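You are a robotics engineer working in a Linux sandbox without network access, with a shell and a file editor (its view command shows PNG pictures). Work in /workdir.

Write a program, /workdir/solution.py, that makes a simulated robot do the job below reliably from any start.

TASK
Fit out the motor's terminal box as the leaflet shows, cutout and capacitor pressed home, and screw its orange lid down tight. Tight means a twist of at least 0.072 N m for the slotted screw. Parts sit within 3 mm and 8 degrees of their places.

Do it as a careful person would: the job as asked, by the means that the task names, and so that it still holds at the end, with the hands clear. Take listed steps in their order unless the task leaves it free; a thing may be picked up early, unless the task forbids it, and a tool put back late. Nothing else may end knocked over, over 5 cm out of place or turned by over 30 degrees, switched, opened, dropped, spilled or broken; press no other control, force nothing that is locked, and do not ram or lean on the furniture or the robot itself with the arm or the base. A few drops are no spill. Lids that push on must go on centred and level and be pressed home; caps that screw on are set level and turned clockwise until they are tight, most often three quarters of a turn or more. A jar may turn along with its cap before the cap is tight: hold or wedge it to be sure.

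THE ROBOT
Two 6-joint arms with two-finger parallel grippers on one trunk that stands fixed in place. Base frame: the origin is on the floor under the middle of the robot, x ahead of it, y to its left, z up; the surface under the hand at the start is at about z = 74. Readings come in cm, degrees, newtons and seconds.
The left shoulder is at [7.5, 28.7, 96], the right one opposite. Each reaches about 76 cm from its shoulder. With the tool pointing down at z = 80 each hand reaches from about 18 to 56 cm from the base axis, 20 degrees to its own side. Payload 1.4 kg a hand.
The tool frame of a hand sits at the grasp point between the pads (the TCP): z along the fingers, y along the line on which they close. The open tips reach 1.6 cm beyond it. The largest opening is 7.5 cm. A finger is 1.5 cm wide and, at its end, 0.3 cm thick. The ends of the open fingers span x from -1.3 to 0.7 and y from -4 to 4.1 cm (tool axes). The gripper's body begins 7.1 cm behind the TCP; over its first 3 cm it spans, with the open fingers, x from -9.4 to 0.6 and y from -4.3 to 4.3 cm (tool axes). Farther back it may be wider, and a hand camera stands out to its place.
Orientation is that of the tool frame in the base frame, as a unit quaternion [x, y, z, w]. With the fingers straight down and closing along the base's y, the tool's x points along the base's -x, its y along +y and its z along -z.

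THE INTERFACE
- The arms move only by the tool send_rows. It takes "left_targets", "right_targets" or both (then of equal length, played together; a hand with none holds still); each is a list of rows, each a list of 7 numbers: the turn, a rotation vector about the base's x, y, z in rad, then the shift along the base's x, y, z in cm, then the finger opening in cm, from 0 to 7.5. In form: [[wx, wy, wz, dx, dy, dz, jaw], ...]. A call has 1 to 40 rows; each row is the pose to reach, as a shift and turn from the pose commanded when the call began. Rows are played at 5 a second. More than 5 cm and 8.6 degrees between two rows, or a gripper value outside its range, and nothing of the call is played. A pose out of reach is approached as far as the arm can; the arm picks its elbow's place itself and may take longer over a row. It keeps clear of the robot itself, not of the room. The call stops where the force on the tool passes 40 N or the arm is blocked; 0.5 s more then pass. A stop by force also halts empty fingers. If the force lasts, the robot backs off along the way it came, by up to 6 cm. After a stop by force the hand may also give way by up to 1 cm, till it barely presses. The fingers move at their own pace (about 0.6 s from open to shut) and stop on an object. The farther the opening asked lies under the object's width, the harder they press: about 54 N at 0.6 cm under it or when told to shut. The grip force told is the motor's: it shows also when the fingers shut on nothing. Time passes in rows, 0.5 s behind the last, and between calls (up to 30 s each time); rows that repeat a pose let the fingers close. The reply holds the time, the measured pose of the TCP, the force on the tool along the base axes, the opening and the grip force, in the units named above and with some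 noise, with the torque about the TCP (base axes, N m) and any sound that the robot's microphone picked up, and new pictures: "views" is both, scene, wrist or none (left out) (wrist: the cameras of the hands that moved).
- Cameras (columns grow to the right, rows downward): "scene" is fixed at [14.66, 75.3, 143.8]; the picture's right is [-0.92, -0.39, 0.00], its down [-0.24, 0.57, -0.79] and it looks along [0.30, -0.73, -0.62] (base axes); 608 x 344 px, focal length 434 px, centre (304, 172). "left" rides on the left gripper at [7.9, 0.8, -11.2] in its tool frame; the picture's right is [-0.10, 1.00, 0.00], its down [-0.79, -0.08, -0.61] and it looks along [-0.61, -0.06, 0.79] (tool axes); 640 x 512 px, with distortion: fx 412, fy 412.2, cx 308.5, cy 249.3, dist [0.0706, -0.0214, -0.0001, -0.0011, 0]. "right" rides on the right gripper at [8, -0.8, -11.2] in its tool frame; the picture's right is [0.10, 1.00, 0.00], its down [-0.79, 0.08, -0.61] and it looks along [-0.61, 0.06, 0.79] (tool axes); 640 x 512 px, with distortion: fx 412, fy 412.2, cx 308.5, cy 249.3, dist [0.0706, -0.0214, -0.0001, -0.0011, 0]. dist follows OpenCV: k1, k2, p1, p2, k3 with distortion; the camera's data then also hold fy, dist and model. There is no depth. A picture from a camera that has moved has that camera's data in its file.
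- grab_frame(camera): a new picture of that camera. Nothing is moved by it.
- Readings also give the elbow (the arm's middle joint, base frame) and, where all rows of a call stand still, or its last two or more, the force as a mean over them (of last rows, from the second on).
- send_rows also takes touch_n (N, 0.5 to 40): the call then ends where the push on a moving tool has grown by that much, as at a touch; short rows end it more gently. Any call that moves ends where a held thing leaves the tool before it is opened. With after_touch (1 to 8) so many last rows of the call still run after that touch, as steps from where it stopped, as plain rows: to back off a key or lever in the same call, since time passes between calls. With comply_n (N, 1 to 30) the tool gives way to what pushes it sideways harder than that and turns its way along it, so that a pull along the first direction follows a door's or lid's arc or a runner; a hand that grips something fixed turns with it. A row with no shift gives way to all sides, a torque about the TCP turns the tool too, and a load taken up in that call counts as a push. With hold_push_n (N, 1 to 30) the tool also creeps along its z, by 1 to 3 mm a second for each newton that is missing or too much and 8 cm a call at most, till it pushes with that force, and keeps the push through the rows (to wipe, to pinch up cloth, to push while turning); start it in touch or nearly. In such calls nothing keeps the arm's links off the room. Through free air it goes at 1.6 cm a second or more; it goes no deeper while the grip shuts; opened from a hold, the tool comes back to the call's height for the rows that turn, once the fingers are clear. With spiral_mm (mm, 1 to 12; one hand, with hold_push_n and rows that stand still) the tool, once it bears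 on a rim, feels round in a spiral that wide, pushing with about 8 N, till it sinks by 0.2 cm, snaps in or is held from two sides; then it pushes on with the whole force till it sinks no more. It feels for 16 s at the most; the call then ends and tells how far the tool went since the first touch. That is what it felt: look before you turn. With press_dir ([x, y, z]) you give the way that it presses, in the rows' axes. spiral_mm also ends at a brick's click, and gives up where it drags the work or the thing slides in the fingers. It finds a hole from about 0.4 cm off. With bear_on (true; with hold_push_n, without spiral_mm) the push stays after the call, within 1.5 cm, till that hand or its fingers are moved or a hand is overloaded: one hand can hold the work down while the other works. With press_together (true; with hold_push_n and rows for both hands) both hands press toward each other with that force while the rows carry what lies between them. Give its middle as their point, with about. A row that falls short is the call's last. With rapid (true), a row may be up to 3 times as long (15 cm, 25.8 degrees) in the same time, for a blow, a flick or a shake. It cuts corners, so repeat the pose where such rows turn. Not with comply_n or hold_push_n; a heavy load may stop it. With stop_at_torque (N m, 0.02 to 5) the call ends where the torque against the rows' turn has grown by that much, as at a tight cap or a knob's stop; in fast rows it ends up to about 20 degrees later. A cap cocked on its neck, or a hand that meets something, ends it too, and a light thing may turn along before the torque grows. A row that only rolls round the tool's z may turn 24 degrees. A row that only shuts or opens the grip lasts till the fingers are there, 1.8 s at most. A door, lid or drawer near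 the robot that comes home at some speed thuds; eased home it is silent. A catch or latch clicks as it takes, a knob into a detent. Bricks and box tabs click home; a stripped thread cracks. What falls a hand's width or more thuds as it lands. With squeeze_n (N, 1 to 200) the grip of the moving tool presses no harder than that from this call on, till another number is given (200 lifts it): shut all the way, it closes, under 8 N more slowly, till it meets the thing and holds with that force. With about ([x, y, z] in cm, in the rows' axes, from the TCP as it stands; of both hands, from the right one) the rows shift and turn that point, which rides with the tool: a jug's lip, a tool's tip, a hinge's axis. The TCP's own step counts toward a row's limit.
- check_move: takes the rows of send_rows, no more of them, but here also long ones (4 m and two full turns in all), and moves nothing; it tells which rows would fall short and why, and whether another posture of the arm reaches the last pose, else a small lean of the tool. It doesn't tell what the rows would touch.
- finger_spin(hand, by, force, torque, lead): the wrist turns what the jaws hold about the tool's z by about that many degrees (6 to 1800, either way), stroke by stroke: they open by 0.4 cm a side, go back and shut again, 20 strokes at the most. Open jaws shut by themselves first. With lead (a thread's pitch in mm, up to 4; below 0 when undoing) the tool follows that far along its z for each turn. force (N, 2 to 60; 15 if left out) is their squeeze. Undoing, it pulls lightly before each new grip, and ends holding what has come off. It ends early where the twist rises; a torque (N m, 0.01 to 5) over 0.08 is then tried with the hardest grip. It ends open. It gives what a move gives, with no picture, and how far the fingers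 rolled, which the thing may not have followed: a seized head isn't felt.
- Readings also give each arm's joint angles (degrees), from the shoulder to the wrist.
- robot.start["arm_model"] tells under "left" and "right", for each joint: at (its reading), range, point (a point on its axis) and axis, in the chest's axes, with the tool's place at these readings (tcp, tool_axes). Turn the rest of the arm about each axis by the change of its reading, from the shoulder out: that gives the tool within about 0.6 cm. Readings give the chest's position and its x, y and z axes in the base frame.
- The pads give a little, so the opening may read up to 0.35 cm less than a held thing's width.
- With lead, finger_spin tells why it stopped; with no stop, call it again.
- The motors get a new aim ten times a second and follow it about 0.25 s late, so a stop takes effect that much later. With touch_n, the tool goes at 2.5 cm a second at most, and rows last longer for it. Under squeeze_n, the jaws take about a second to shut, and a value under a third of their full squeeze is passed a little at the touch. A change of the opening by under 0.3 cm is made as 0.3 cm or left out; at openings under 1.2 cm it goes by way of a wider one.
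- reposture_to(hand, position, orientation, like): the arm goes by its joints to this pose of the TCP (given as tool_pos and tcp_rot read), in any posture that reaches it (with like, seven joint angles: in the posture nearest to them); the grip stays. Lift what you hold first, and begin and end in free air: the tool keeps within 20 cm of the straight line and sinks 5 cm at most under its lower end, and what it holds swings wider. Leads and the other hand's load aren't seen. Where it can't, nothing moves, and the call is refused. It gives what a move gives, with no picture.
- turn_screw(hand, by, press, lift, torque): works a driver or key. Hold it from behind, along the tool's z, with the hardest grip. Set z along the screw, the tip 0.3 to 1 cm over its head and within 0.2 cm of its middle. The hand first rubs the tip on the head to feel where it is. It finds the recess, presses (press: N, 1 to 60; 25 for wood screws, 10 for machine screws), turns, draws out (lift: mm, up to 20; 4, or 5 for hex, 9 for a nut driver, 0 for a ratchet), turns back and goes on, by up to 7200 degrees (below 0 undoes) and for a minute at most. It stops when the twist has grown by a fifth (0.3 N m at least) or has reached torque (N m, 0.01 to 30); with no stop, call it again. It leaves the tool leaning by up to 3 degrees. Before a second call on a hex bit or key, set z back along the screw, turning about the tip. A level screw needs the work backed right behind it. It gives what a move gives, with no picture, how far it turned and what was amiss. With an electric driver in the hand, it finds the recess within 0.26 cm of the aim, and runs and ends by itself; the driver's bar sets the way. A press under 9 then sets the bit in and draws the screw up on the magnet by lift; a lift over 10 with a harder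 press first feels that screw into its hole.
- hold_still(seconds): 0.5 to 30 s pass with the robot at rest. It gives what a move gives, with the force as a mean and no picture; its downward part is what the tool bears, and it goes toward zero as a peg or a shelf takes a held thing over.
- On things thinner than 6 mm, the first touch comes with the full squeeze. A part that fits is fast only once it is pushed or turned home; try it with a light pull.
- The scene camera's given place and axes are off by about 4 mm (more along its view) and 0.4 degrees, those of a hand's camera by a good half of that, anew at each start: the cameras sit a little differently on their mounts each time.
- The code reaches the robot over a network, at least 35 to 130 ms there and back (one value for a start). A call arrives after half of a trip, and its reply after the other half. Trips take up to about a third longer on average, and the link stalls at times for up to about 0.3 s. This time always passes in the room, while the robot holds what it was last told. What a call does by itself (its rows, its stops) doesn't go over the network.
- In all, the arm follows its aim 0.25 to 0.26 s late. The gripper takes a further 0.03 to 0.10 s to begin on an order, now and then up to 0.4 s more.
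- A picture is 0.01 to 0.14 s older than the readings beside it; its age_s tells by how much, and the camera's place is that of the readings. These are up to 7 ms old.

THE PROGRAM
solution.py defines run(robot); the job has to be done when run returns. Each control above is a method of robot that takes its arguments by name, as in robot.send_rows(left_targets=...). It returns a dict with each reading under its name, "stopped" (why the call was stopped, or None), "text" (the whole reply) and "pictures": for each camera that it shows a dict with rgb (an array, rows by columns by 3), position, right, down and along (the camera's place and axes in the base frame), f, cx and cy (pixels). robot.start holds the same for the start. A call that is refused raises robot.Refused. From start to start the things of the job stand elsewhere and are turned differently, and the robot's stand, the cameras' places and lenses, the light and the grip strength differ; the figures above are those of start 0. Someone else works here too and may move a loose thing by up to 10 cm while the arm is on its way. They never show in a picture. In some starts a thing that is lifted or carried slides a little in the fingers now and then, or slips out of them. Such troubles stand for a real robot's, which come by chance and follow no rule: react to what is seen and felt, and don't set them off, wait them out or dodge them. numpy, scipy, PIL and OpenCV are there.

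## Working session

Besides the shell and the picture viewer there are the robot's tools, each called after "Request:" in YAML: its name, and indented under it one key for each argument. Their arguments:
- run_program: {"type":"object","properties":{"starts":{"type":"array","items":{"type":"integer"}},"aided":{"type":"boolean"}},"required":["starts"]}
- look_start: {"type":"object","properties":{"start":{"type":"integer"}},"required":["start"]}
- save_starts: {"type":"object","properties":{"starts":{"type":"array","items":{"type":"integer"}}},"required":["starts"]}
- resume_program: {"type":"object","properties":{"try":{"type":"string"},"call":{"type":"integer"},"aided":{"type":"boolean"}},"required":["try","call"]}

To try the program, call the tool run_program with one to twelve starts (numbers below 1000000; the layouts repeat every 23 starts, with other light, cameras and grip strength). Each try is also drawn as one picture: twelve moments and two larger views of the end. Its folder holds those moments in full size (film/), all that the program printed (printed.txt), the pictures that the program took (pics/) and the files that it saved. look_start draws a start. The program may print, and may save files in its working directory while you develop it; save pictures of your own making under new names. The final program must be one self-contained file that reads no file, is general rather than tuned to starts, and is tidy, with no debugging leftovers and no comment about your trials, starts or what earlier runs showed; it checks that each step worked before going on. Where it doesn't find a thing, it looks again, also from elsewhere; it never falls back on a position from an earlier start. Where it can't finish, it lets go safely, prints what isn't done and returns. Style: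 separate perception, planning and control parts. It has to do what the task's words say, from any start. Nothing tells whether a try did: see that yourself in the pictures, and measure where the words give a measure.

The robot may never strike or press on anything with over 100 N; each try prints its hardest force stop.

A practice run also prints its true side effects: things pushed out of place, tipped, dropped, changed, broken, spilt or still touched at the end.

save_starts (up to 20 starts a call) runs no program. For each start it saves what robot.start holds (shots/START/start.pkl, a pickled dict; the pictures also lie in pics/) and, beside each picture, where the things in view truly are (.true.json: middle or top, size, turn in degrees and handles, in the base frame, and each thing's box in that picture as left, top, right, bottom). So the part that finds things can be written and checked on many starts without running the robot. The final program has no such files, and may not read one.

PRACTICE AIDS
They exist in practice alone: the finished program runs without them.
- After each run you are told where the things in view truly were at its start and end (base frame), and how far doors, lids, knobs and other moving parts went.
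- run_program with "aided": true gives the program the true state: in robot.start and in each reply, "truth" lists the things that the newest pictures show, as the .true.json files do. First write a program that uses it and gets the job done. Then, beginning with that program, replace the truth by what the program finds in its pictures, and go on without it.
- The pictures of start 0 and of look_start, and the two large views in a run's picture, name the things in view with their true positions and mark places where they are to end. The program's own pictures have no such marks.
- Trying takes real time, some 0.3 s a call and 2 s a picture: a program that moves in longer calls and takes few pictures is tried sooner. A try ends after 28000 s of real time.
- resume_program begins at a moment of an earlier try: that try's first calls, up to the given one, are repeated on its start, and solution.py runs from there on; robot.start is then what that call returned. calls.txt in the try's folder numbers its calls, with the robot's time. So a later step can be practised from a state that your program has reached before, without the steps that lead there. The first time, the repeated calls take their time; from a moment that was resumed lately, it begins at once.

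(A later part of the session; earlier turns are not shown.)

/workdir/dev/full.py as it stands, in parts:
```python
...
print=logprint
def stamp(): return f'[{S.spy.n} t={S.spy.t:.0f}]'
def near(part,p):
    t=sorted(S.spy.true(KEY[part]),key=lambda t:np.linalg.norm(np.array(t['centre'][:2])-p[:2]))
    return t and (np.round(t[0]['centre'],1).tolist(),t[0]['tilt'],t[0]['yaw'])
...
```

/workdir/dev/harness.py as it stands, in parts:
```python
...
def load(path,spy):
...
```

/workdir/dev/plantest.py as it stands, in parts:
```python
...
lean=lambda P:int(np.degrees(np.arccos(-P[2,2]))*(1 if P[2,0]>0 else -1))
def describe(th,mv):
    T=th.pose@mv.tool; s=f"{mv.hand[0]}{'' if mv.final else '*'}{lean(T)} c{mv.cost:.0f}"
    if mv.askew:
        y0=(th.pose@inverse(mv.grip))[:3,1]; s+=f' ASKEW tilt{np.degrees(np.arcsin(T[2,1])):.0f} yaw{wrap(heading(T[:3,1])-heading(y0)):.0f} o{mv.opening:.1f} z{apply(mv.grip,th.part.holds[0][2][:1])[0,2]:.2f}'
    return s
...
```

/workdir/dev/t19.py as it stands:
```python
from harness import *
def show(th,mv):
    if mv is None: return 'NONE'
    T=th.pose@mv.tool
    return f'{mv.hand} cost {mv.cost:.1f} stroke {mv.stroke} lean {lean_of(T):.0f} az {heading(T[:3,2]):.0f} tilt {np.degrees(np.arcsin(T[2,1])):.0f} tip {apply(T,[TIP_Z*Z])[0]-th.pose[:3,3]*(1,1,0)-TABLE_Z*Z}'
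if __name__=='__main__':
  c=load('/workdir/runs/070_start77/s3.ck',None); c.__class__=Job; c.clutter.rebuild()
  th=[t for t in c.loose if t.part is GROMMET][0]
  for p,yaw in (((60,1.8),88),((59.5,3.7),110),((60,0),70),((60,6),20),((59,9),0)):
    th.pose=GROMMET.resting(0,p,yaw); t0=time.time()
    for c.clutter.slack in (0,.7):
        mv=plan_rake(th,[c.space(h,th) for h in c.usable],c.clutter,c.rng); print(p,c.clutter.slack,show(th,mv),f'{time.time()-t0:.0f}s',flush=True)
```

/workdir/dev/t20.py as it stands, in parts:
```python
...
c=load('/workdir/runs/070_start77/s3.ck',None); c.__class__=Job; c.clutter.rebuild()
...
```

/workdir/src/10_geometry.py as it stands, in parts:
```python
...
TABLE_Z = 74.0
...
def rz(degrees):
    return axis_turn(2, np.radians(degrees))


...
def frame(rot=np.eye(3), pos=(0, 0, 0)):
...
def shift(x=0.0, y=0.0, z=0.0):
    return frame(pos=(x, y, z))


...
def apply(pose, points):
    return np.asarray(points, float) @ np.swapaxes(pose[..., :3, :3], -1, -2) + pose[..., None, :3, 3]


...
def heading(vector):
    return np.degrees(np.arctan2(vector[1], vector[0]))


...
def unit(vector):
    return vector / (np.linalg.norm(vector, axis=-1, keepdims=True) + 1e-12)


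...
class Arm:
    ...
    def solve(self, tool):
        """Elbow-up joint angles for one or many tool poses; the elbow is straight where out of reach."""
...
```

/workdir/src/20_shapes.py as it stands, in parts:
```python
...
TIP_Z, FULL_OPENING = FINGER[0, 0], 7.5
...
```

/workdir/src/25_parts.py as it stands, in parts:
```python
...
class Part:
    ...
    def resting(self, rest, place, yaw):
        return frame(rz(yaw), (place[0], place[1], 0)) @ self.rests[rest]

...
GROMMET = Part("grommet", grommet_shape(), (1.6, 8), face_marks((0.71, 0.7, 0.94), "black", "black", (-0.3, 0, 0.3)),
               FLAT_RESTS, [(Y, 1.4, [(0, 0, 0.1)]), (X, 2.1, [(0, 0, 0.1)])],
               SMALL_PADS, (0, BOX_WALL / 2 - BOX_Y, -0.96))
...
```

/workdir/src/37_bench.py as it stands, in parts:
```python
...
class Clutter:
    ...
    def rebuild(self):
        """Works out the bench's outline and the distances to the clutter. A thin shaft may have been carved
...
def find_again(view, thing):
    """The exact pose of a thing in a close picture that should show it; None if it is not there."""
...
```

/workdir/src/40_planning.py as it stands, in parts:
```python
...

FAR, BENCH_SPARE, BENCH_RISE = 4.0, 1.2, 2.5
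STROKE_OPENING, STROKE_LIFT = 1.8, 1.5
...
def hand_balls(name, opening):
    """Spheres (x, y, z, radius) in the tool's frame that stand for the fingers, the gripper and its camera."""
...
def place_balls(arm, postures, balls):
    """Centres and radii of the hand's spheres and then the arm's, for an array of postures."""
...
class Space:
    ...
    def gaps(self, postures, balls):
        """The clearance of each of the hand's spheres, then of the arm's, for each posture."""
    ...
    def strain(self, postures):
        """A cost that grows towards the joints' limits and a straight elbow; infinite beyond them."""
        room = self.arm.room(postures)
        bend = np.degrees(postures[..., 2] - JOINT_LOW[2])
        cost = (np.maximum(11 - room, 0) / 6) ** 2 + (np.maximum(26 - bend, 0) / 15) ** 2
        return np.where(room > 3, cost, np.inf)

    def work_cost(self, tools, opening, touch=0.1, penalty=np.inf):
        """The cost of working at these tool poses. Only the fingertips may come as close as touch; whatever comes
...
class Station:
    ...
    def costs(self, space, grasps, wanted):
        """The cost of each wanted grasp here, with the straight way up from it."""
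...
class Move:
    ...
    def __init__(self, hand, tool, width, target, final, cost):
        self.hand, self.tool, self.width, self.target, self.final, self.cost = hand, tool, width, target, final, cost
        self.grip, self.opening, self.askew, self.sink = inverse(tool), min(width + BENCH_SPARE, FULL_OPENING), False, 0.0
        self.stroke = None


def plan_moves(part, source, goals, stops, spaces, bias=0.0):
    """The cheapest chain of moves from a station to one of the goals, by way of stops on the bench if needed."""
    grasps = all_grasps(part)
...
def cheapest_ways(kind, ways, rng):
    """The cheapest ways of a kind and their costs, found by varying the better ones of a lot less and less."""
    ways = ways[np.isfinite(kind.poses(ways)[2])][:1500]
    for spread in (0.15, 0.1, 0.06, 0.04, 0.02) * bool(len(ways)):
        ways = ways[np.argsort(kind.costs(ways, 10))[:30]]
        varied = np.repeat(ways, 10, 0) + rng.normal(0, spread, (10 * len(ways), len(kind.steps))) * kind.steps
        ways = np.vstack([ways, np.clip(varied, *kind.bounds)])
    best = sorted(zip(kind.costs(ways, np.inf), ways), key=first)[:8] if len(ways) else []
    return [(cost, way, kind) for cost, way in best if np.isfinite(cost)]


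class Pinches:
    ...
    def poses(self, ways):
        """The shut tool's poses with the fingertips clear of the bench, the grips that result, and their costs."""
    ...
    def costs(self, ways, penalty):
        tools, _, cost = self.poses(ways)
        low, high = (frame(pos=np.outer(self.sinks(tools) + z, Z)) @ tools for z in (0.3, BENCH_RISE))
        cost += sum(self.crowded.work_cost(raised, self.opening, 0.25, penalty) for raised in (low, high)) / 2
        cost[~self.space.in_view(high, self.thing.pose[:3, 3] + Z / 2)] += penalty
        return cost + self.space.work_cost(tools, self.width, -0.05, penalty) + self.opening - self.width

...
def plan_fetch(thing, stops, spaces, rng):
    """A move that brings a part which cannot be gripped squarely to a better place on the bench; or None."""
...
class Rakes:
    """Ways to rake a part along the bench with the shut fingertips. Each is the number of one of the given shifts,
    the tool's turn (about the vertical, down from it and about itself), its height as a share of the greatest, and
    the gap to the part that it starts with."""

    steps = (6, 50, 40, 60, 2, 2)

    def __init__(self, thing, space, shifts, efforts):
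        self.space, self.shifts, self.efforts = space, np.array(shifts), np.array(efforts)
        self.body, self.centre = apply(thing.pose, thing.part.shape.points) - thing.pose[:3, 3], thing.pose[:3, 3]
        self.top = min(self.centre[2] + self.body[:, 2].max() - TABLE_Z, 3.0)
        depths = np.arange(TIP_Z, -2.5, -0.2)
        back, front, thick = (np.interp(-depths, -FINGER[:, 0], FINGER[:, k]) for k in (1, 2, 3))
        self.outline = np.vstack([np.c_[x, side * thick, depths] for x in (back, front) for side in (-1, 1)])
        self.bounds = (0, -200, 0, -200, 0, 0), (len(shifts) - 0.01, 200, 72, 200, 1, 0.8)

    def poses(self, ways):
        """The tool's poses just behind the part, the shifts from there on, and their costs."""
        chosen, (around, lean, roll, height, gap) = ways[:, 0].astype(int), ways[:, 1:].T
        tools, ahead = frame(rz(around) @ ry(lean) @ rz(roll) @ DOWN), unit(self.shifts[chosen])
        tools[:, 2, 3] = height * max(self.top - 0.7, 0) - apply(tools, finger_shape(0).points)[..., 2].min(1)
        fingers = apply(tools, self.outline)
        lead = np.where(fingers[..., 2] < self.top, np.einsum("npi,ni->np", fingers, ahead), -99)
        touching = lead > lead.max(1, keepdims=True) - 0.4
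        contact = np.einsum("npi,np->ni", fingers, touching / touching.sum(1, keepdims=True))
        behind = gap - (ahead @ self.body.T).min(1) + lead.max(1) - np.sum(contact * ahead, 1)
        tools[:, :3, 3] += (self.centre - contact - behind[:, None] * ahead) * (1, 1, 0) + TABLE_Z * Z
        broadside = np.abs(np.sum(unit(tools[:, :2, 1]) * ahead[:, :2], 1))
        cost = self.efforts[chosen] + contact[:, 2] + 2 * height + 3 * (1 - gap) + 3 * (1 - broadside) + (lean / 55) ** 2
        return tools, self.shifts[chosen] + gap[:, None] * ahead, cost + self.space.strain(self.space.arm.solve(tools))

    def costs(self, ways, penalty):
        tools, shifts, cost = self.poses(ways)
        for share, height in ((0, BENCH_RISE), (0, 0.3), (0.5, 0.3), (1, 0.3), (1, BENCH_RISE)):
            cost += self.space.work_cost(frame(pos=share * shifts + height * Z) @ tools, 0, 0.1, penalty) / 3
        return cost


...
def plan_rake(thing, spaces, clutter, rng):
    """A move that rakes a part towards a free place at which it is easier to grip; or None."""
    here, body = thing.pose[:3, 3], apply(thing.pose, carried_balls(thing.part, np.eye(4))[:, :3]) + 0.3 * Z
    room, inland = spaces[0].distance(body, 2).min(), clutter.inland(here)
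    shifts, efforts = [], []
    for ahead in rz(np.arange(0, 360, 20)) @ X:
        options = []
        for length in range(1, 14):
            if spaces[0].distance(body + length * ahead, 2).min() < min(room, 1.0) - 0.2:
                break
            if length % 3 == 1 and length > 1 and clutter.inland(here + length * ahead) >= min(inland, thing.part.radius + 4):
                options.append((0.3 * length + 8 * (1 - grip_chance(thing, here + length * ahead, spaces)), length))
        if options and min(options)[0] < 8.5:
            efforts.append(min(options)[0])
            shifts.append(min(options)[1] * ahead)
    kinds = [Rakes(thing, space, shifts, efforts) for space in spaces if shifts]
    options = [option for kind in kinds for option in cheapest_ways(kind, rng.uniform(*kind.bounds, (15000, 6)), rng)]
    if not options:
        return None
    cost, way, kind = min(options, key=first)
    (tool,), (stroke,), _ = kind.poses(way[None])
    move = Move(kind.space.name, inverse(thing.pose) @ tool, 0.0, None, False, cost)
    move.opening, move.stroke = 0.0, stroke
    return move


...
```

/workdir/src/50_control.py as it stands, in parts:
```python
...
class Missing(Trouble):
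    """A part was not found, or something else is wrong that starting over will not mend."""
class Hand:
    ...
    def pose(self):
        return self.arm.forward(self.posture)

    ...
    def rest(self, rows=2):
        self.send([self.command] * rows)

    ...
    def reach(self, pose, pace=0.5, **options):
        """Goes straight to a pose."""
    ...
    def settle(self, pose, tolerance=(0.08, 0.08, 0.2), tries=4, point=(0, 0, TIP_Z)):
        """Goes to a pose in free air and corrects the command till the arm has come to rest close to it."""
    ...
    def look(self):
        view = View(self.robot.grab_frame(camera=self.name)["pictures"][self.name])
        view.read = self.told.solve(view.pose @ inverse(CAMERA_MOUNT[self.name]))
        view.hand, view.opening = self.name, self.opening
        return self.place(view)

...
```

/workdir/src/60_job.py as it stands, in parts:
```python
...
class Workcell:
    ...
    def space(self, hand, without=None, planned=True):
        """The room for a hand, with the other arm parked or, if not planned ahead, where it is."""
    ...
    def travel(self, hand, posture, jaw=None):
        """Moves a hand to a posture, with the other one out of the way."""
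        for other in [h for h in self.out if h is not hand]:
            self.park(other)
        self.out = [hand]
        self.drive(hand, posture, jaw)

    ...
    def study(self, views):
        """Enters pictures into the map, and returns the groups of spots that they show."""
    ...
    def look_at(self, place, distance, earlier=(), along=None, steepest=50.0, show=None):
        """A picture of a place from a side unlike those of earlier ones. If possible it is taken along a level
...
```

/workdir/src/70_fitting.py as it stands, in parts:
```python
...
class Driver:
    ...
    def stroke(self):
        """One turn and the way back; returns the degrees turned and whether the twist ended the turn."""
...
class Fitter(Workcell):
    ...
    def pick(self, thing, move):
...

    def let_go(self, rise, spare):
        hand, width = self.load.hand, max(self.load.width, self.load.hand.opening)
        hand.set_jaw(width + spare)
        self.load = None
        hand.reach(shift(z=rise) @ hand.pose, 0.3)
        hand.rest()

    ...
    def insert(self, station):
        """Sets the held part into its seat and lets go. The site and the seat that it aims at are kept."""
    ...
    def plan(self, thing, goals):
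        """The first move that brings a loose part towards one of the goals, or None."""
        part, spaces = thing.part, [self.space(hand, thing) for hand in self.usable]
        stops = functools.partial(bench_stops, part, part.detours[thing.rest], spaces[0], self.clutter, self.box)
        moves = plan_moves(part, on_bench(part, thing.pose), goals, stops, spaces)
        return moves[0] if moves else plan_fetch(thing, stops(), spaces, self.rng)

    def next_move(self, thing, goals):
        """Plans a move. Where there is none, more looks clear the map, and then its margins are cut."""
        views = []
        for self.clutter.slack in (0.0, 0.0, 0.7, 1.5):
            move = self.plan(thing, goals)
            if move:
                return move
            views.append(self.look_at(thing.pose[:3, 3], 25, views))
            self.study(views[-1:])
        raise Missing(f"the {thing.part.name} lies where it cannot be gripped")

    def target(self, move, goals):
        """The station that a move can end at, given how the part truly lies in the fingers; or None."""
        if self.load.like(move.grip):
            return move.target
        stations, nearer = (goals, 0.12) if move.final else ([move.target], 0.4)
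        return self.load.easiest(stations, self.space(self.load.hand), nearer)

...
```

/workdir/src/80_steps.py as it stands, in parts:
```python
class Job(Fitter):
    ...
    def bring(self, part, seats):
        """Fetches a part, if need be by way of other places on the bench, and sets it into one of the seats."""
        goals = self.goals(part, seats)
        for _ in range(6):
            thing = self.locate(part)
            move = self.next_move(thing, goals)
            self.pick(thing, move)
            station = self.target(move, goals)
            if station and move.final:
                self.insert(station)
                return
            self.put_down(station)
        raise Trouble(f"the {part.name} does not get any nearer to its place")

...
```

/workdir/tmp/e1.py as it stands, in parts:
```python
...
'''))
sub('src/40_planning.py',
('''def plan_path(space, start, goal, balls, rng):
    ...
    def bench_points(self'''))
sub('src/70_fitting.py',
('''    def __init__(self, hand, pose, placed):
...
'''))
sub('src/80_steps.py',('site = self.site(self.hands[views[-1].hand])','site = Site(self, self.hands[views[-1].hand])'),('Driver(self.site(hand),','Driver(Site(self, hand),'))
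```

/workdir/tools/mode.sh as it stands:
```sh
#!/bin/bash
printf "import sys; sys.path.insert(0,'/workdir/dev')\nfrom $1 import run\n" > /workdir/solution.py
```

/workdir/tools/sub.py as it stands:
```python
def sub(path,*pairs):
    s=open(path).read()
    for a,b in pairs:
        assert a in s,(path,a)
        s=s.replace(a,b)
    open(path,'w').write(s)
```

```bash
cd /workdir/dev; cat >> t20.py <<'E'
sp=c.space(c.hands['right'],th); K=Rakes(th,sp,[7*rz(-100)@X],[0]); 
w=np.array([[0,77-180,67,109,1,0]]); (T,),(s,),c0=K.poses(w); print(c0,apply(T,[TIP_Z*Z]),K.costs(w,10)); B=np.vstack([hand_balls('right',0),np.zeros((10,4))])
for share,h in ((0,2.5),(0,.3),(.5,.3),(1,.3),(1,2.5)):
    Q=sp.arm.solve(frame(pos=share*s+h*Z)@T)[None]; g=sp.gaps(Q,hand_balls('right',0))[0]; j=(g-np.interp(B[:,2],(-7,-2,.5),(.6,.3,.1))).argmin(); print('   ',share,h,g[j].round(2),B[j],j-len(B),sp.strain(Q),np.degrees(Q).round())
E
timeout 550 python t20.py
```

```text
left [(40, 10, np.float64(7.6)), (80, 13, np.float64(8.5)), (-100, 10, np.float64(5.3)), (-80, 7, np.float64(6.7)), (-59, 10, np.float64(7.6))]
52.7 [15.19] [  1.9 118.7  38.  191.8   0.9   0.4] [ 2.33 13.22  0.  ] az -61.349733425351175 tip [59.94 -0.86 75.45] [-25.  73.  42.  33. -21. -18.]
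    0 2.5 -2.41 [  8.57  -0.87 -12.     2.4 ] [0.47]
    0 0.3 -2.41 [  8.57  -0.87 -12.     2.4 ] [0.32]
    0.5 0.3 -0.87 [-0.5 -3.3 -8.5  1.9] [0.]
    1 0.3 0.82 [-0.5 -3.3 -8.5  1.9] [0.]
    1 2.5 0.88 [  8.57  -0.87 -12.     2.4 ] [0.]
55.2 [14.85] [  2.  118.5  39.6 191.5   0.9   0.5] [ 2.34 13.26  0.  ] az -61.46714232512844 tip [59.92 -0.91 75.46] [-25.  71.  46.  29. -22. -18.]
    0 2.5 -2.53 [  8.57  -0.87 -12.     2.4 ] [0.12]
    0 0.3 -2.62 [  4.8   -0.43 -12.     1.1 ] [0.06]
    0.5 0.3 -1.07 [-0.5 -3.3 -8.5  1.9] [0.]
    1 0.3 0.69 [-0.5 -3.3 -8.5  1.9] [0.]
    1 2.5 0.83 [  8.57  -0.87 -12.     2.4 ] [0.]
58.6 [13.97] [  1.8 119.1  37.7 193.6   0.9   0.8] [ 2.4  13.59  0.  ] az -60.89376099557795 tip [59.9  -1.22 75.4 ] [-25.  74.  40.  34. -21. -16.]
    0 2.5 -2.98 [  8.57  -0.87 -12.     2.4 ] [0.65]
    0 0.3 -2.98 [  8.57  -0.87 -12.     2.4 ] [0.46]
    0.5 0.3 -0.82 [-0.5 -3.3 -8.5  1.9] [0.]
    1 0.3 0.89 [-0.5 -3.3 -8.5  1.9] [0.]
    1 2.5 1.23 [  8.57  -0.87 -12.     2.4 ] [0.]
right [(40, 10, np.float64(7.6)), (80, 13, np.float64(8.5)), (-100, 10, np.float64(5.3)), (-80, 7, np.float64(6.7)), (-59, 10, np.float64(7.6))]
35.5 [14.19] [   2.8 -115.8   52.1  128.8    0.9    0.1] [-1.75 -9.9   0.  ] az 64.20998627907133 tip [61.    4.32 75.55] [ 22.  82.  35.  20.  32. -22.]
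    0 2.5 -1.47 [  8.57  -0.87 -12.     2.4 ] [0.95]
    0 0.3 -1.69 [  8.57  -0.87 -12.     2.4 ] [0.97]
    0.5 0.3 1.38 [-0.5  3.3 -8.5  1.9] [0.]
    1 0.3 0.97 [-0.5 -3.3 -8.5  1.9] [0.]
    1 2.5 2.87 [-0.51 -1.11 -4.8   1.39] [0.]
37.1 [15.15] [   3.5 -114.1   51.9  133.5    1.     0. ] [ 1.22 -6.89  0.  ] az 65.85983178951186 tip [60.4   4.17 75.63] [ 22.  80.  38.  20.  33. -16.]
    0 2.5 -1.68 [  8.57  -0.87 -12.     2.4 ] [0.66]
    0 0.3 -1.57 [  8.57  -0.87 -12.     2.4 ] [0.66]
    0.5 0.3 0.77 [-0.5  3.3 -8.5  1.9] [0.26]
    1 0.3 1.13 [-0.5 -3.3 -8.5  1.9] [0.14]
    1 2.5 3.33 [-0.5 -3.3 -8.5  1.9] [0.15]
38.1 [14.92] [   3.5 -114.5   51.5  126.5    1.     0.1] [ 1.23 -6.99  0.  ] az 65.50321152704305 tip [60.46  4.22 75.6 ] [ 22.  81.  36.  21.  33. -23.]
    0 2.5 -1.04 [  8.57  -0.87 -12.     2.4 ] [0.86]
    0 0.3 -1.48 [  8.57  -0.87 -12.     2.4 ] [0.87]
    0.5 0.3 0.27 [  8.57  -0.87 -12.     2.4 ] [0.38]
    1 0.3 0.92 [-0.5 -3.3 -8.5  1.9] [0.24]
    1 2.5 3.12 [-0.5 -3.3 -8.5  1.9] [0.25]
[inf] [[61.29  6.78 75.57]] [inf]
    0 2.5 -2.36 [  8.57  -0.87 -12.     2.4 ] -16 [inf] [[ 20.  95.  14.  19.  51. -40.]]
    0 0.3 -1.72 [  8.57  -0.87 -12.     2.4 ] -16 [inf] [[ 20.  98.  14.  17.  51. -40.]]
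    0.5 0.3 -0.11 [  8.57  -0.87 -12.     2.4 ] -16 [inf] [[ 17.  93.  24.  14.  53. -37.]]
    1 0.3 -0.82 [-3.1 -3.3 -8.5  1.9] -24 [0.36] [[ 13.  84.  41.   8.  55. -33.]]
    1 2.5 0.44 [-0.5 -3.3 -8.5  1.9] -20 [0.21] [[ 13.  81.  43.  10.  55. -33.]]
```

```bash
cd /workdir && python - <<'E'
import sys; sys.path.insert(0,'tools')
from sub import sub
sub('src/40_planning.py',("height * max(self.top - 0.7, 0)","height * (self.top - 0.1)"),
("depths = np.arange(TIP_Z, -2.5, -0.2)","depths = np.arange(TIP_Z, -2.5, -0.15)"))
E
cd dev; timeout 550 python t19.py
```

```text
(60, 1.8) 0 NONE 11s
(60, 1.8) 0.7 NONE 22s
(59.5, 3.7) 0 NONE 10s
(59.5, 3.7) 0.7 NONE 20s
(60, 0) 0 NONE 10s
(60, 0) 0.7 right cost 13.5 stroke [ 1.23 -6.96  0.  ] lean 56 az 70 tilt 39 tip [0.14 1.63 2.25] 20s
(60, 6) 0 NONE 11s
(60, 6) 0.7 NONE 21s
(59, 9) 0 NONE 10s
(59, 9) 0.7 NONE 20s
```

```bash
cd /workdir/dev; timeout 550 python t20.py | tail -25
```

```text
right [(40, 10, np.float64(7.6)), (80, 13, np.float64(8.5)), (-100, 10, np.float64(5.3)), (-80, 7, np.float64(6.7)), (-59, 10, np.float64(7.6))]
28.2 [15.5] [   3.2 -107.9   57.8  129.1    1.     0. ] [ 1.22 -6.89  0.  ] az 72.13766561274872 tip [60.16  3.28 76.25] [ 19.  80.  39.  17.  42. -16.]
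    0 2.5 -0.48 [  8.57  -0.87 -12.     2.4 ] [0.48]
    0 0.3 -0.25 [-0.5  3.3 -8.5  1.9] [0.52]
    0.5 0.3 1.22 [-0.5 -3.3 -8.5  1.9] [0.32]
    1 0.3 0.61 [-0.5 -3.3 -8.5  1.9] [0.33]
    1 2.5 2.81 [-0.5 -3.3 -8.5  1.9] [0.31]
29.2 [14.98] [   3.6 -109.    57.5  133.9    1.     0.1] [ 1.23 -6.98  0.  ] az 71.00347397436849 tip [60.11  3.39 76.27] [ 20.  78.  43.  14.  41. -13.]
    0 2.5 -0.77 [-0.5  3.3 -8.5  1.9] [0.2]
    0 0.3 -0.68 [-0.5  3.3 -8.5  1.9] [0.22]
    0.5 0.3 1.51 [-0.5 -3.3 -8.5  1.9] [0.09]
    1 0.3 0.86 [-0.5 -3.3 -8.5  1.9] [0.08]
    1 2.5 3.06 [-0.5 -3.3 -8.5  1.9] [0.08]
29.7 [13.4] [   2.3 -117.    51.2  124.9    1.     0.1] [-1.75 -9.93  0.  ] az 62.95850531145605 tip [60.69  3.28 76.19] [ 21.  77.  42.  18.  31. -26.]
    0 2.5 -0.86 [-0.5  3.3 -8.5  1.9] [0.27]
    0 0.3 -1.25 [  8.57  -0.87 -12.     2.4 ] [0.26]
    0.5 0.3 1.73 [-0.5 -3.3 -8.5  1.9] [0.]
    1 0.3 1.19 [-0.51 -1.11 -4.8   1.39] [0.]
    1 2.5 3.18 [-0.24 -0.84 -3.5   1.04] [0.]
[inf] [[60.73  3.27 76.17]] [inf]
    0 2.5 -0.83 [  8.57  -0.87 -12.     2.4 ] -16 [2.93] [[ 17.  87.  29.  15.  53. -36.]]
    0 0.3 -0.47 [  8.57  -0.87 -12.     2.4 ] -16 [inf] [[ 17.  92.  25.  14.  53. -36.]]
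    0.5 0.3 -0.54 [-3.1 -3.3 -8.5  1.9] -24 [0.33] [[ 13.  83.  41.   9.  56. -33.]]
    1 0.3 -1.71 [-0.5 -3.3 -8.5  1.9] -20 [0.] [[ 10.  79.  49.   9.  58. -29.]]
    1 2.5 0.49 [-0.5 -3.3 -8.5  1.9] -20 [0.] [[ 10.  76.  51.  10.  58. -29.]]
```

```bash
cd /workdir && python - <<'E'
import sys; sys.path.insert(0,'tools')
from sub import sub
sub('src/40_planning.py',("for share, height in ((0, BENCH_RISE), (0, 0.3), (0.5, 0.3), (1, 0.3), (1, BENCH_RISE)):","for share, height in ((0, RAKE_RISE), (0, 0.3), (0.5, 0.3), (1, 0.3)):"),
("for spread in (0.15, 0.1, 0.06, 0.04, 0.02) * bool(len(ways)):","for spread in np.geomspace(0.16, 0.02, 2 * len(kind.steps) - 2 if len(ways) else 0):"),
('FAR, BENCH_SPARE, BENCH_RISE = 4.0, 1.2, 2.5','FAR, BENCH_SPARE, BENCH_RISE, RAKE_RISE = 4.0, 1.2, 2.5, 1.2'))
E
cd dev; sed -i 's/in (0,.7)/in (0,.7,1.5)/' t19.py; timeout 550 python t19.py
```

```text
(60, 1.8) 0 NONE 12s
(60, 1.8) 0.7 NONE 24s
(60, 1.8) 1.5 NONE 36s
(59.5, 3.7) 0 NONE 12s
(59.5, 3.7) 0.7 NONE 23s
(59.5, 3.7) 1.5 NONE 34s
(60, 0) 0 right cost 13.7 stroke [ 1.23 -7.    0.  ] lean 56 az 71 tilt 39 tip [0.13 1.68 2.25] 12s
(60, 0) 0.7 right cost 13.2 stroke [ 1.28 -7.26  0.  ] lean 59 az 72 tilt 37 tip [0.03 1.95 2.27] 25s
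(60, 0) 1.5 right cost 12.4 stroke [ 1.35 -7.68  0.  ] lean 59 az 73 tilt 38 tip [-0.04  2.37  2.27] 37s
(60, 6) 0 NONE 13s
(60, 6) 0.7 NONE 27s
(60, 6) 1.5 NONE 41s
(59, 9) 0 NONE 15s
(59, 9) 0.7 NONE 28s
(59, 9) 1.5 NONE 41s
```

```bash
cd /workdir/dev; cat > t20.py <<'E'
from t19 import *
c=load('/workdir/runs/070_start77/s3.ck',None); c.__class__=Job; c.clutter.rebuild()
th=[t for t in c.loose if t.part is GROMMET][0]
th.pose=GROMMET.resting(0,(60,1.8),88)
B=np.vstack([hand_balls('right',0),np.zeros((10,4))]); need=np.r_[np.interp(B[:-10,2],(-7,-2,.5),(.6,.3,.1)),np.ones(10)]
rng=np.random.default_rng(0)
for c.clutter.slack in (0,1.5):
  sp=c.space(c.hands['right'],th); kind=Rakes(th,sp,[7*rz(a)@X for a in (-100,-80,-60)],[0,0,0])
  ways=rng.uniform(*kind.bounds,(15000,6)); ways=ways[np.isfinite(kind.poses(ways)[2])][:1500]
  for spread in np.geomspace(.16,.02,14):
    ways = ways[np.argsort(kind.costs(ways, 10))[:30]]
    varied = np.repeat(ways, 10, 0) + rng.normal(0, spread, (10 * len(ways), len(kind.steps))) * kind.steps
    ways = np.vstack([ways, np.clip(varied, *kind.bounds)])
  cs=kind.costs(ways,10)
  for k in np.argsort(cs)[[0,40]]:
    (T,),(s,),c0=kind.poses(ways[k][None])
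    print(round(cs[k],1),c0,ways[k].round(1),s,'az',heading(T[:3,2]),'tip',apply(T,[TIP_Z*Z])[0],np.degrees(sp.arm.solve(T)).round())
    for share,h in ((0,1.2),(0,.3),(.5,.3),(1,.3)):
        Q=sp.arm.solve(frame(pos=share*s+h*Z)@T)[None]; g=sp.gaps(Q,B[:-10])[0]; C=place_balls(sp.arm,Q,B[:-10])[0][0]
        print('   ',share,h,[(g[j].round(2),B[j].round(1).tolist(),C[j].round(1).tolist()) for j in np.argsort(g-need)[:2]],sp.strain(Q))
E
timeout 550 python t20.py | sed 's/np.float64//g'
```

```text
20.3 [7.5] [   0.2 -108.    59.8  137.3    1.     0.8] [-1.35 -7.68  0.  ] az 71.9906483040468 tip [60.65  4.06 76.29] [ 20.  81.  39.  14.  43. -10.]
    0 1.2 [((-0.19), [-0.5, 3.3, -8.5, 1.9], [56.4, -2.3, 84.8]), ((-0.16), [8.6, -0.9, -12.0, 2.4], [51.0, -8.7, 78.3])] [0.49]
    0 0.3 [((-0.65), [-0.5, 3.3, -8.5, 1.9], [56.4, -2.3, 83.9]), ((0.43), [8.6, -0.9, -12.0, 2.4], [51.0, -8.7, 77.4])] [0.52]
    0.5 0.3 [((1.02), [8.6, -0.9, -12.0, 2.4], [50.4, -12.6, 77.4]), ((1.22), [-0.5, 3.3, -8.5, 1.9], [55.7, -6.1, 83.9])] [0.]
    1 0.3 [((0.64), [-0.5, -3.3, -8.5, 1.9], [59.0, -13.6, 80.0]), ((0.98), [8.6, -0.9, -12.0, 2.4], [49.7, -16.4, 77.4])] [0.]
20.6 [9.46] [   0.  -107.6   58.9  134.6    1.     0.1] [-1.24 -7.03  0.  ] az 72.36342337033497 tip [60.56  3.41 76.28] [ 20.  81.  38.  16.  43. -11.]
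    0 1.2 [((0.05), [8.6, -0.9, -12.0, 2.4], [50.8, -9.2, 78.8]), ((0.06), [-0.5, 3.3, -8.5, 1.9], [56.5, -2.8, 85.0])] [0.6]
    0 0.3 [((-0.29), [-0.5, 3.3, -8.5, 1.9], [56.5, -2.8, 84.1]), ((0.46), [8.6, -0.9, -12.0, 2.4], [50.8, -9.2, 77.9])] [0.63]
    0.5 0.3 [((1.33), [-0.5, -3.3, -8.5, 1.9], [59.6, -10.1, 80.0]), ((1.46), [8.6, -0.9, -12.0, 2.4], [50.2, -12.7, 77.9])] [0.]
    1 0.3 [((0.67), [-0.5, -3.3, -8.5, 1.9], [59.0, -13.6, 80.0]), ((1.44), [8.6, -0.9, -12.0, 2.4], [49.5, -16.2, 77.9])] [0.]
16.2 [9.52] [   0.4 -105.3   62.4  133.1    1.     0.3] [-1.26 -7.15  0.  ] az 74.66324970074524 tip [60.57  3.51 76.29] [ 19.  83.  37.  14.  47. -12.]
    0 1.2 [((0.62), [8.6, -0.9, -12.0, 2.4], [51.2, -9.4, 78.0]), ((0.71), [-0.5, 3.3, -8.5, 1.9], [56.7, -3.3, 84.6])] [0.71]
    0 0.3 [((0.6), [-0.5, 3.3, -8.5, 1.9], [56.7, -3.3, 83.7]), ((0.69), [8.6, -0.9, -12.0, 2.4], [51.2, -9.4, 77.1])] [0.77]
    0.5 0.3 [((0.69), [8.6, -0.9, -12.0, 2.4], [50.5, -13.0, 77.1]), ((0.72), [-0.5, -3.3, -8.5, 1.9], [59.9, -10.2, 79.4])] [0.]
    1 0.3 [((0.03), [-0.5, -3.3, -8.5, 1.9], [59.2, -13.8, 79.4]), ((0.61), [8.6, -0.9, -12.0, 2.4], [49.9, -16.6, 77.1])] [0.]
18.6 [7.57] [   0.8 -109.1   59.5  137.6    1.     0.7] [-1.33 -7.56  0.  ] az 70.90391055659 tip [60.63  3.94 76.29] [ 20.  79.  42.  12.  42. -11.]
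    0 1.2 [((-0.27), [-0.5, 3.3, -8.5, 1.9], [56.3, -2.3, 84.8]), ((-0.25), [8.6, -0.9, -12.0, 2.4], [50.8, -8.7, 78.4])] [0.25]
    0 0.3 [((-0.0), [-0.5, 3.3, -8.5, 1.9], [56.3, -2.3, 83.9]), ((0.34), [8.6, -0.9, -12.0, 2.4], [50.8, -8.7, 77.5])] [0.28]
    0.5 0.3 [((1.07), [8.6, -0.9, -12.0, 2.4], [50.2, -12.5, 77.5]), ((1.11), [-0.5, 3.3, -8.5, 1.9], [55.6, -6.1, 83.9])] [0.]
    1 0.3 [((0.7), [-0.5, -3.3, -8.5, 1.9], [58.8, -13.6, 80.1]), ((1.07), [8.6, -0.9, -12.0, 2.4], [49.5, -16.3, 77.5])] [0.]
```

```bash
cd /workdir && grep -a -A3 "ASKEW" runs/06[4-9]*/log.txt runs/07*/log.txt 2>/dev/null | grep -a -E "ASKEW|TROUBLE|picked" | cut -c6-190 | awk '!s[$0]++' | head -40
```

```text
064_start30/log.txt:[208 t=391] PLAN grommet [50.03 32.8 ] rest 0 score 0.73 left stop [30.57 52.01] lean 38 cost 3.7 ASKEW tilt -17 yaw 9 o 2.6 true ([50.1, 32.8, 74.9], 0, 165.0)
064_start30/log.txt-picked grommet left w1.4 lean 38/38 cost 3.7 [-0.15  0.1   1.27] [-0.06 -0.    1.13] 1.3
064_start30/log.txt:[960 t=1692] PLAN screw [ 65.78 -27.04] rest 0 score 0.93 right stop [30.57  0.01] lean -58 cost 18.2 ASKEW tilt -53 yaw 49 o 2.7 true ([66.0, -26.7, 74.9], 180, 22.
064_start30/log.txt-[966 t=1714] TROUBLE the screw is no longer where it was
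064_start40/log.txt:[264 t=497] PLAN lid [ 66.57 -28.88] rest 0 score 1.08 right stop [32.26 -0.18] lean -45 cost 6.6 ASKEW tilt 9 yaw 15 o 7.5 true ([66.9, -28.8, 75.7], 0, 102.0)
064_start40/log.txt-picked lid right w5.72 lean -45/-45 cost 6.6 [ 1.43 -0.34  2.43] [ 1.34 -0.    2.34] 5.73
064_start40/log.txt:[493 t=963] PLAN screw [68.15 -6.49] rest 0 score 0.80 right stop [30.26 -0.18] lean 33 cost 6.7 ASKEW tilt 31 yaw 1 o 2.1 true ([68.2, -5.6, 74.3], 80, -6.0)
064_start40/log.txt:[508 t=986] PLAN screw [69.99 -5.6 ] rest 0 score 0.80 right stop [30.26 -0.18] lean -39 cost 9.2 ASKEW tilt -39 yaw -12 o 2.7 true ([69.7, -5.0, 74.3], 80, -168.0)
064_start40/log.txt:[525 t=1022] PLAN screw [70.5  -4.34] rest 0 score 0.80 right stop [30.26 -0.18] lean -46 cost 14.8 ASKEW tilt -11 yaw -40 o 3.0 true ([70.1, -4.2, 74.3], 80, 67.0)
064_start41/log.txt:[72 t=180] PLAN terminal block [57.59 21.43] rest 0 score 0.94 left stop [24.38 57.1 ] lean -25 cost 2.9 ASKEW tilt 5 yaw -1 o 5.0 true ([57.9, 21.3, 74.7], 0, -31.0
064_start41/log.txt-picked terminal block left w3.8 lean -25/-25 cost 2.9 [-0.13  0.02  1.24] [-0.15 -0.    1.2 ] 3.78
064_start43/log.txt:[207 t=356] PLAN grommet [59.62 -4.3 ] rest 0 score 0.87 right stop [ 30.3  -27.93] lean 35 cost 3.7 ASKEW tilt 2 yaw 14 o 3.3 true ([59.8, -4.4, 74.9], 0, 72.0)
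064_start43/log.txt-[209 t=364] TROUBLE the grommet is no longer where it was
064_start43/log.txt:[219 t=378] PLAN grommet [52.95 -6.88] rest 0 score 1.03 right stop [ 36.3  -29.93] lean 30 cost 2.9 ASKEW tilt -2 yaw 16 o 3.3 true ([53.1, -7.0, 74.9], 0, 76.0)
064_start43/log.txt-picked grommet right w2.1 lean 30/30 cost 2.9 [-0.2  -0.07  0.86] [-0.2  -0.    0.84] 2.2
064_start44/log.txt:[232 t=384] PLAN grommet [60.55 -0.41] rest 0 score 0.99 right stop [30.26  0.08] lean -43 cost 6.7 ASKEW tilt 28 yaw 5 o 2.6 true ([60.9, -0.5, 74.9], 0, -66.0)
064_start44/log.txt-picked grommet right w1.4 lean -43/-43 cost 6.7 [ 0.06 -0.04  1.54] [-0.09 -0.    1.31] 1.32
064_start45/log.txt:[45 t=117] PLAN terminal block [ 43.31 -11.56] rest 0 score 0.89 left stop [ 33.59 -16.83] lean -20 cost 2.6 ASKEW tilt -2 yaw 4 o 2.8 true ([43.9, -11.1, 74.7], 0, 
064_start45/log.txt-picked terminal block left w1.6 lean -20/-20 cost 2.6 [0.01 0.   1.07] [ 0.   -0.    1.05] 1.54
064_start45/log.txt:[64 t=147] PLAN terminal block [ 33.86 -16.8 ] rest 0 score 1.00 left stop [47.59  0.17] lean -20 cost 2.6 ASKEW tilt -2 yaw -3 o 2.8 true ([34.1, -16.6, 74.7], 0, -
064_start45/log.txt:[100 t=209] PLAN terminal block [47.32  0.13] rest 0 score 0.84 left stop [ 35.59 -15.83] lean -15 cost 2.0 ASKEW tilt 1 yaw -3 o 5.0 true ([47.7, 0.3, 74.7], 0, -28
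064_start45/log.txt-picked terminal block left w3.8 lean -15/-15 cost 2.0 [ 0.   -0.    1.06] [ 0.   -0.    1.05] 3.75
064_start45/log.txt:[120 t=242] PLAN terminal block [ 35.66 -15.73] rest 0 score 1.00 left stop [49.59  2.17] lean -9 cost 2.3 ASKEW tilt -9 yaw 1 o 2.8 true ([35.9, -15.5, 74.7], 0, 31
064_start45/log.txt-picked terminal block left w1.6 lean -9/-9 cost 2.3 [-0.    0.02  1.14] [ 0.   -0.    1.05] 1.54
064_start45/log.txt:[151 t=285] PLAN terminal block [49.6   2.18] rest 0 score 1.04 left stop [48.59 -3.83] lean -3 cost 1.9 ASKEW tilt -3 yaw -1 o 2.8 true ([50.0, 2.4, 74.7], 0, 60.0)
064_start45/log.txt-picked terminal block left w1.6 lean -3/-3 cost 1.9 [-0.    0.01  1.09] [ 0.   -0.    1.05] 1.54
064_start45/log.txt:[170 t=314] PLAN terminal block [48.6  -3.54] rest 0 score 1.00 left stop [49.59  2.17] lean -16 cost 2.8 ASKEW tilt 8 yaw 4 o 5.0 true ([49.1, -3.1, 74.7], 0, -150.
064_start45/log.txt-picked terminal block left w3.8 lean -16/-16 cost 2.8 [-0.13  0.02  1.3 ] [-0.15 -0.    1.22] 3.78
064_start45/log.txt:[236 t=430] PLAN terminal block [49.82  2.36] rest 0 score 1.04 left stop [47.59 -4.83] lean 10 cost 2.0 ASKEW tilt 1 yaw -12 o 5.0 true ([50.1, 2.6, 74.7], 0, 177.0
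064_start45/log.txt-picked terminal block left w3.8 lean 10/10 cost 2.0 [-0.   -0.    1.06] [ 0.   -0.    1.05] 3.89
064_start45/log.txt:[263 t=473] PLAN terminal block [47.46 -5.03] rest 0 score 1.05 left stop [49.59  2.17] lean 6 cost 2.5 ASKEW tilt 5 yaw 9 o 5.0 true ([47.9, -4.7, 74.7], 0, -58.0)
064_start45/log.txt-picked terminal block left w3.8 lean 6/6 cost 2.5 [-0.   -0.01  1.1 ] [ 0.   -0.    1.05] 3.75
064_start45/log.txt:[285 t=509] PLAN terminal block [49.43  1.75] rest 0 score 1.00 left stop [47.59 -4.83] lean -20 cost 2.2 ASKEW tilt 0 yaw 7 o 5.0 true ([49.9, 2.1, 74.7], 0, 152.0)
064_start45/log.txt-picked terminal block left w3.8 lean -20/-20 cost 2.2 [ 0.   -0.    1.05] [-0.   -0.    1.05] 3.81
064_start45/log.txt:[304 t=538] PLAN terminal block [47.24 -5.1 ] rest 3 score 1.00 left stop [49.59  2.17] lean -4 cost 2.0 ASKEW tilt -5 yaw -2 o 2.8 true ([47.8, -4.7, 74.7], 0, -118
064_start45/log.txt-picked terminal block left w1.6 lean -4/-4 cost 2.0 [-0.    0.01  1.1 ] [-0.   -0.    1.05] 1.54
064_start45/log.txt:[337 t=590] PLAN terminal block [49.42  2.1 ] rest 0 score 0.96 left stop [47.59 -4.83] lean -5 cost 2.0 ASKEW tilt 5 yaw -1 o 2.8 true ([49.8, 2.3, 74.7], 0, -120.0
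064_start45/log.txt-picked terminal block left w1.6 lean -5/-5 cost 2.0 [-0.   -0.01  1.11] [ 0.   -0.    1.05] 1.54
064_start45/log.txt:[358 t=625] PLAN terminal block [47.71 -4.58] rest 0 score 1.00 left stop [ 30.59 -19.83] lean 15 cost 2.2 ASKEW tilt 1 yaw 2 o 2.8 true ([48.0, -4.4, 74.7], 0, -149
064_start45/log.txt-picked terminal block left w1.6 lean 15/15 cost 2.2 [-0.   -0.    1.06] [-0.   -0.    1.05] 1.54
```

```bash
cd /workdir && python - <<'E'
import sys; sys.path.insert(0,'tools')
from sub import sub
sub('src/40_planning.py',
('''its height as a share of the greatest, and
    the gap to the part that it starts with."""

    steps = (6, 50, 40, 60, 2, 2)''','''its height as a share of the greatest, the
    gap to the part that it starts with, and the share of the shift that it makes."""

    steps = (6, 50, 40, 60, 2, 2, 2)'''),
("(0, -200, 0, -200, 0, 0), (len(shifts) - 0.01, 200, 72, 200, 1, 0.8)","(0, -200, 0, -200, 0, 0, 0.4), (len(shifts) - 0.01, 200, 72, 200, 1, 0.8, 1)"),
("(around, lean, roll, height, gap) =","(around, lean, roll, height, gap, share) ="),
('''        cost = self.efforts[chosen] + contact[:, 2] + 2 * height + 3 * (1 - gap) + 3 * (1 - broadside) + (lean / 55) ** 2
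        return tools, self.shifts[chosen] + gap[:, None] * ahead, cost + self.space.strain(self.space.arm.solve(tools))
''','''        cost = self.efforts[chosen] + contact[:, 2] + 2 * height + 3 * (3 - gap - broadside - share) + (lean / 55) ** 2
        cost += self.space.strain(self.space.arm.solve(tools))
        return tools, share[:, None] * self.shifts[chosen] + gap[:, None] * ahead, cost
'''),("(15000, 6)","(15000, 7)"),
('''        self.stroke = None
''','''        self.stroke = None

    def doubtful(self):
        return self.askew and self.cost > 8
'''))
sub('src/70_fitting.py',
('''        return moves[0] if moves else plan_fetch(thing, stops(), spaces, self.rng)
''','''        move = moves[0] if moves else plan_fetch(thing, stops(), spaces, self.rng)
        return move if move and not move.doubtful() else plan_rake(thing, spaces, self.clutter, self.rng) or move
'''),
('''        """Plans a move. Where there is none, more looks clear the map, and then its margins are cut."""
        views = []
        for self.clutter.slack in (0.0, 0.0, 0.7, 1.5):
            move = self.plan(thing, goals)
            if move:
                return move
            views.append(self.look_at(thing.pose[:3, 3], 25, views))
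            self.study(views[-1:])
        raise Missing(f"the {thing.part.name} lies where it cannot be gripped")
''','''        """Plans a move. Where there is no sure one, more looks clear the map, and then its margins are cut."""
        views, move = [], None
        for slack in (0.0, 0.0, 0.7, 1.5):
            if move or views or slack:
                pass
'''))
s=open('src/70_fitting.py').read()
a=s.index('''        views, move = [], None
        for slack in'''); b=s.index('    def target(self')
s=s[:a]+'''        views, move = [], None
        for count, self.clutter.slack in enumerate((0.0, 0.0, 0.7, 1.5)):
            if count:
                views.append(self.look_at(thing.pose[:3, 3], 25, views))
                self.study(views[-1:])
            move = self.plan(thing, goals) or move
            if move and not move.doubtful():
                break
        if move is None:
            raise Missing(f"the {thing.part.name} lies where it cannot be gripped")
        return move

'''+s[b:]
s=s.replace('''    def let_go(self, rise, spare):
        hand, width''','''    def rake(self, thing, move):
        """Sets the shut fingertips down behind a part, or on its far edge, and draws it along the bench."""
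        hand = self.hands[move.hand]
        self.travel(hand, hand.arm.solve(shift(z=RAKE_RISE) @ thing.pose @ move.tool), 0)
        seen = find_again(hand.look(), thing)
        start = (thing.pose if seen is None else frame(thing.pose[:3, :3], seen[:3, 3])) @ move.tool
        hand.settle(shift(z=0.7) @ start, (0.1, 0.1, 0.3), 3)
        hand.reach(shift(z=-0.5) @ start, 0.3)
        thing.pose = shift(*move.stroke - 0.7 * unit(move.stroke)) @ thing.pose
        hand.reach(shift(*move.stroke - 0.5 * Z) @ start, 0.15)
        hand.reach(shift(*move.stroke + RAKE_RISE * Z) @ start, 0.3)
        hand.rest()

    def let_go(self, rise, spare):
        hand, width''')
open('src/70_fitting.py','w').write(s)
sub('src/80_steps.py',('''            self.pick(thing, move)
            station =''','''            if move.stroke is not None:
                self.rake(thing, move)
                continue
            self.pick(thing, move)
            station ='''))
sub('dev/full.py',('''    T=th.pose@mv.tool
''','''    T=th.pose@mv.tool
    if mv.stroke is not None: return print(stamp(),'PLAN RAKE',th.part.name,th.pose[:2,3],mv.hand,f'cost {mv.cost:.1f} slack {c.clutter.slack} lean {lean(T)} stroke',mv.stroke,'tip',apply(T,[TIP_Z*Z])[0],'true',near(th.part,th.pose[:3,3]))
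'''))
sub('dev/plantest.py',('''    if mv.askew:
''','''    if mv.stroke is not None: s+=f' RAKE {mv.stroke[:2].round(1)} z{apply(T,[TIP_Z*Z])[0,2]-TABLE_Z:.1f}'
    if mv.askew:
'''))
E
cd dev; timeout 550 python t19.py
```

```text
(60, 1.8) 0 NONE 18s
(60, 1.8) 0.7 NONE 34s
(60, 1.8) 1.5 NONE 48s
(59.5, 3.7) 0 NONE 16s
(59.5, 3.7) 0.7 NONE 32s
(59.5, 3.7) 1.5 NONE 48s
(60, 0) 0 right cost 13.7 stroke [ 1.24 -7.04  0.  ] lean 57 az 71 tilt 40 tip [0.12 1.71 2.25] 16s
(60, 0) 0.7 right cost 13.1 stroke [ 1.28 -7.28  0.  ] lean 58 az 71 tilt 39 tip [0.06 1.96 2.26] 30s
(60, 0) 1.5 right cost 12.6 stroke [ 1.3  -7.38  0.  ] lean 58 az 72 tilt 36 tip [0.   2.08 2.27] 47s
(60, 6) 0 NONE 18s
(60, 6) 0.7 NONE 37s
(60, 6) 1.5 left cost 19.9 stroke [ 1.83 -1.54  0.  ] lean 59 az -80 tilt -43 tip [-1.05  0.87  2.25] 57s
(59, 9) 0 NONE 19s
(59, 9) 0.7 NONE 36s
(59, 9) 1.5 left cost 19.8 stroke [2.8 0.  0. ] lean 50 az -78 tilt -36 tip [-0.71 -0.35  2.21] 55s
```

```bash
cd /workdir && python - <<'E'
import sys; sys.path.insert(0,'tools')
from sub import sub
sub('src/40_planning.py',("cost += self.space.work_cost(frame(pos=share * shifts + height * Z) @ tools, 0, 0.1, penalty) / 3","cost += 1.5 * self.space.work_cost(frame(pos=share * shifts + height * Z) @ tools, 0, 0.1, penalty)"))
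E
cd dev; sed -i 's/,((60,6),20),((59,9),0))/,((60,6),20))/' t19.py; timeout 550 python t19.py
```

```text
(60, 1.8) 0 NONE 18s
(60, 1.8) 0.7 right cost 27.0 stroke [ 2.14 -1.8   0.  ] lean 66 az 75 tilt 51 tip [-0.55  1.07  2.25] 36s
(60, 1.8) 1.5 right cost 26.0 stroke [ 0.49 -2.76  0.  ] lean 62 az 76 tilt 42 tip [0.12 1.48 2.28] 54s
(59.5, 3.7) 0 NONE 20s
(59.5, 3.7) 0.7 NONE 39s
(59.5, 3.7) 1.5 NONE 60s
(60, 0) 0 right cost 17.0 stroke [ 0.98 -5.54  0.  ] lean 58 az 74 tilt 33 tip [0.03 1.64 2.29] 20s
(60, 0) 0.7 right cost 16.1 stroke [ 1.16 -6.6   0.  ] lean 57 az 72 tilt 35 tip [0.08 1.62 2.27] 39s
(60, 0) 1.5 right cost 14.9 stroke [ 1.08 -6.1   0.  ] lean 58 az 72 tilt 34 tip [0.06 1.62 2.28] 60s
(60, 6) 0 NONE 20s
(60, 6) 0.7 NONE 43s
(60, 6) 1.5 left cost 25.8 stroke [ 1.66 -1.39  0.  ] lean 61 az -80 tilt -43 tip [-0.65  0.53  2.26] 64s
```

```bash
cd /workdir && cat > dev/g5.py <<'E'
import full
from full import *
def run(robot): full.run(robot,5)
E
tools/mode.sh g5
```

```text
(no output)
```

Request:
resume_program:
  try: "070_start77"
  call: 199
  aided: true

```text
start 77: the program ran to its end; ended at 759 s after 121 calls; force stops 0; side effects: none; picture: runs/073_start77/film.png
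truly, at the start (base frame, cm): terminal block middle [31.6, -6.8, 74.7], turned -145.0 degrees; cable grommet middle [60.0, 1.8, 74.9], turned 178.0 degrees; hooded box lid middle [61.6, -16.5, 75.7], turned -84.0 degrees; thermal cutout middle [50.6, -12.0, 74.9], turned -173.0 degrees; run capacitor middle [40.2, 28.7, 75.5], turned 174.0 degrees; slotted screw middle [35.5, -17.5, 74.3], turned 179.0 degrees; slotted screw middle [34.4, 7.3, 74.3], turned 72.0 degrees; slotted screw middle [36.1, -11.1, 74.4], turned 18.0 degrees; slotted screw middle [50.4, -19.6, 74.3], turned -171.0 degrees; yellow wound pole middle [40.1, -47.0, 76.8], turned 0.0 degrees; blue wound pole middle [40.1, -40.0, 76.8], turned 0.0 degrees; red wound pole middle [40.1, -54.0, 76.8], turned 0.0 degrees; open pump motor middle [50.5, 4.1, 81.3], turned -90.0 degrees; yellow wound pole middle [47.1, -47.0, 76.8], turned 0.0 degrees; blue wound pole middle [47.1, -40.0, 76.8], turned 0.0 degrees; red wound pole middle [47.1, -54.0, 76.8], turned 0.0 degrees
truly, at the end (base frame, cm): terminal block middle [47.5, 7.2, 87.1], turned -91.0 degrees; cable grommet middle [50.5, -1.2, 87.6], turned 90.0 degrees; hooded box lid middle [61.6, -16.5, 75.7], turned -84.0 degrees; thermal cutout middle [47.5, 2.3, 87.5], turned 90.0 degrees; run capacitor middle [51.3, 5.0, 88.2], turned -90.0 degrees; slotted screw middle [35.5, -17.5, 74.3], turned 179.0 degrees; slotted screw middle [34.4, 7.3, 74.3], turned 72.0 degrees; slotted screw middle [36.1, -11.1, 74.4], turned 18.0 degrees; slotted screw middle [50.4, -19.6, 74.3], turned -171.0 degrees; yellow wound pole middle [40.1, -47.0, 76.8], turned 0.0 degrees; red wound pole middle [40.1, -54.0, 76.8], turned 0.0 degrees; yellow wound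 pole middle [47.1, -47.0, 76.8], turned 0.0 degrees; red wound pole middle [47.1, -54.0, 76.8], turned 0.0 degrees; blue wound pole middle [47.1, -40.0, 76.8], turned 0.0 degrees; cross screwdriver middle [57.7, -40.5, 84.8], turned -107.0 degrees
4:748 cpu 273
1 ['268:stopped in row 4 (right hand): the held thin']
```

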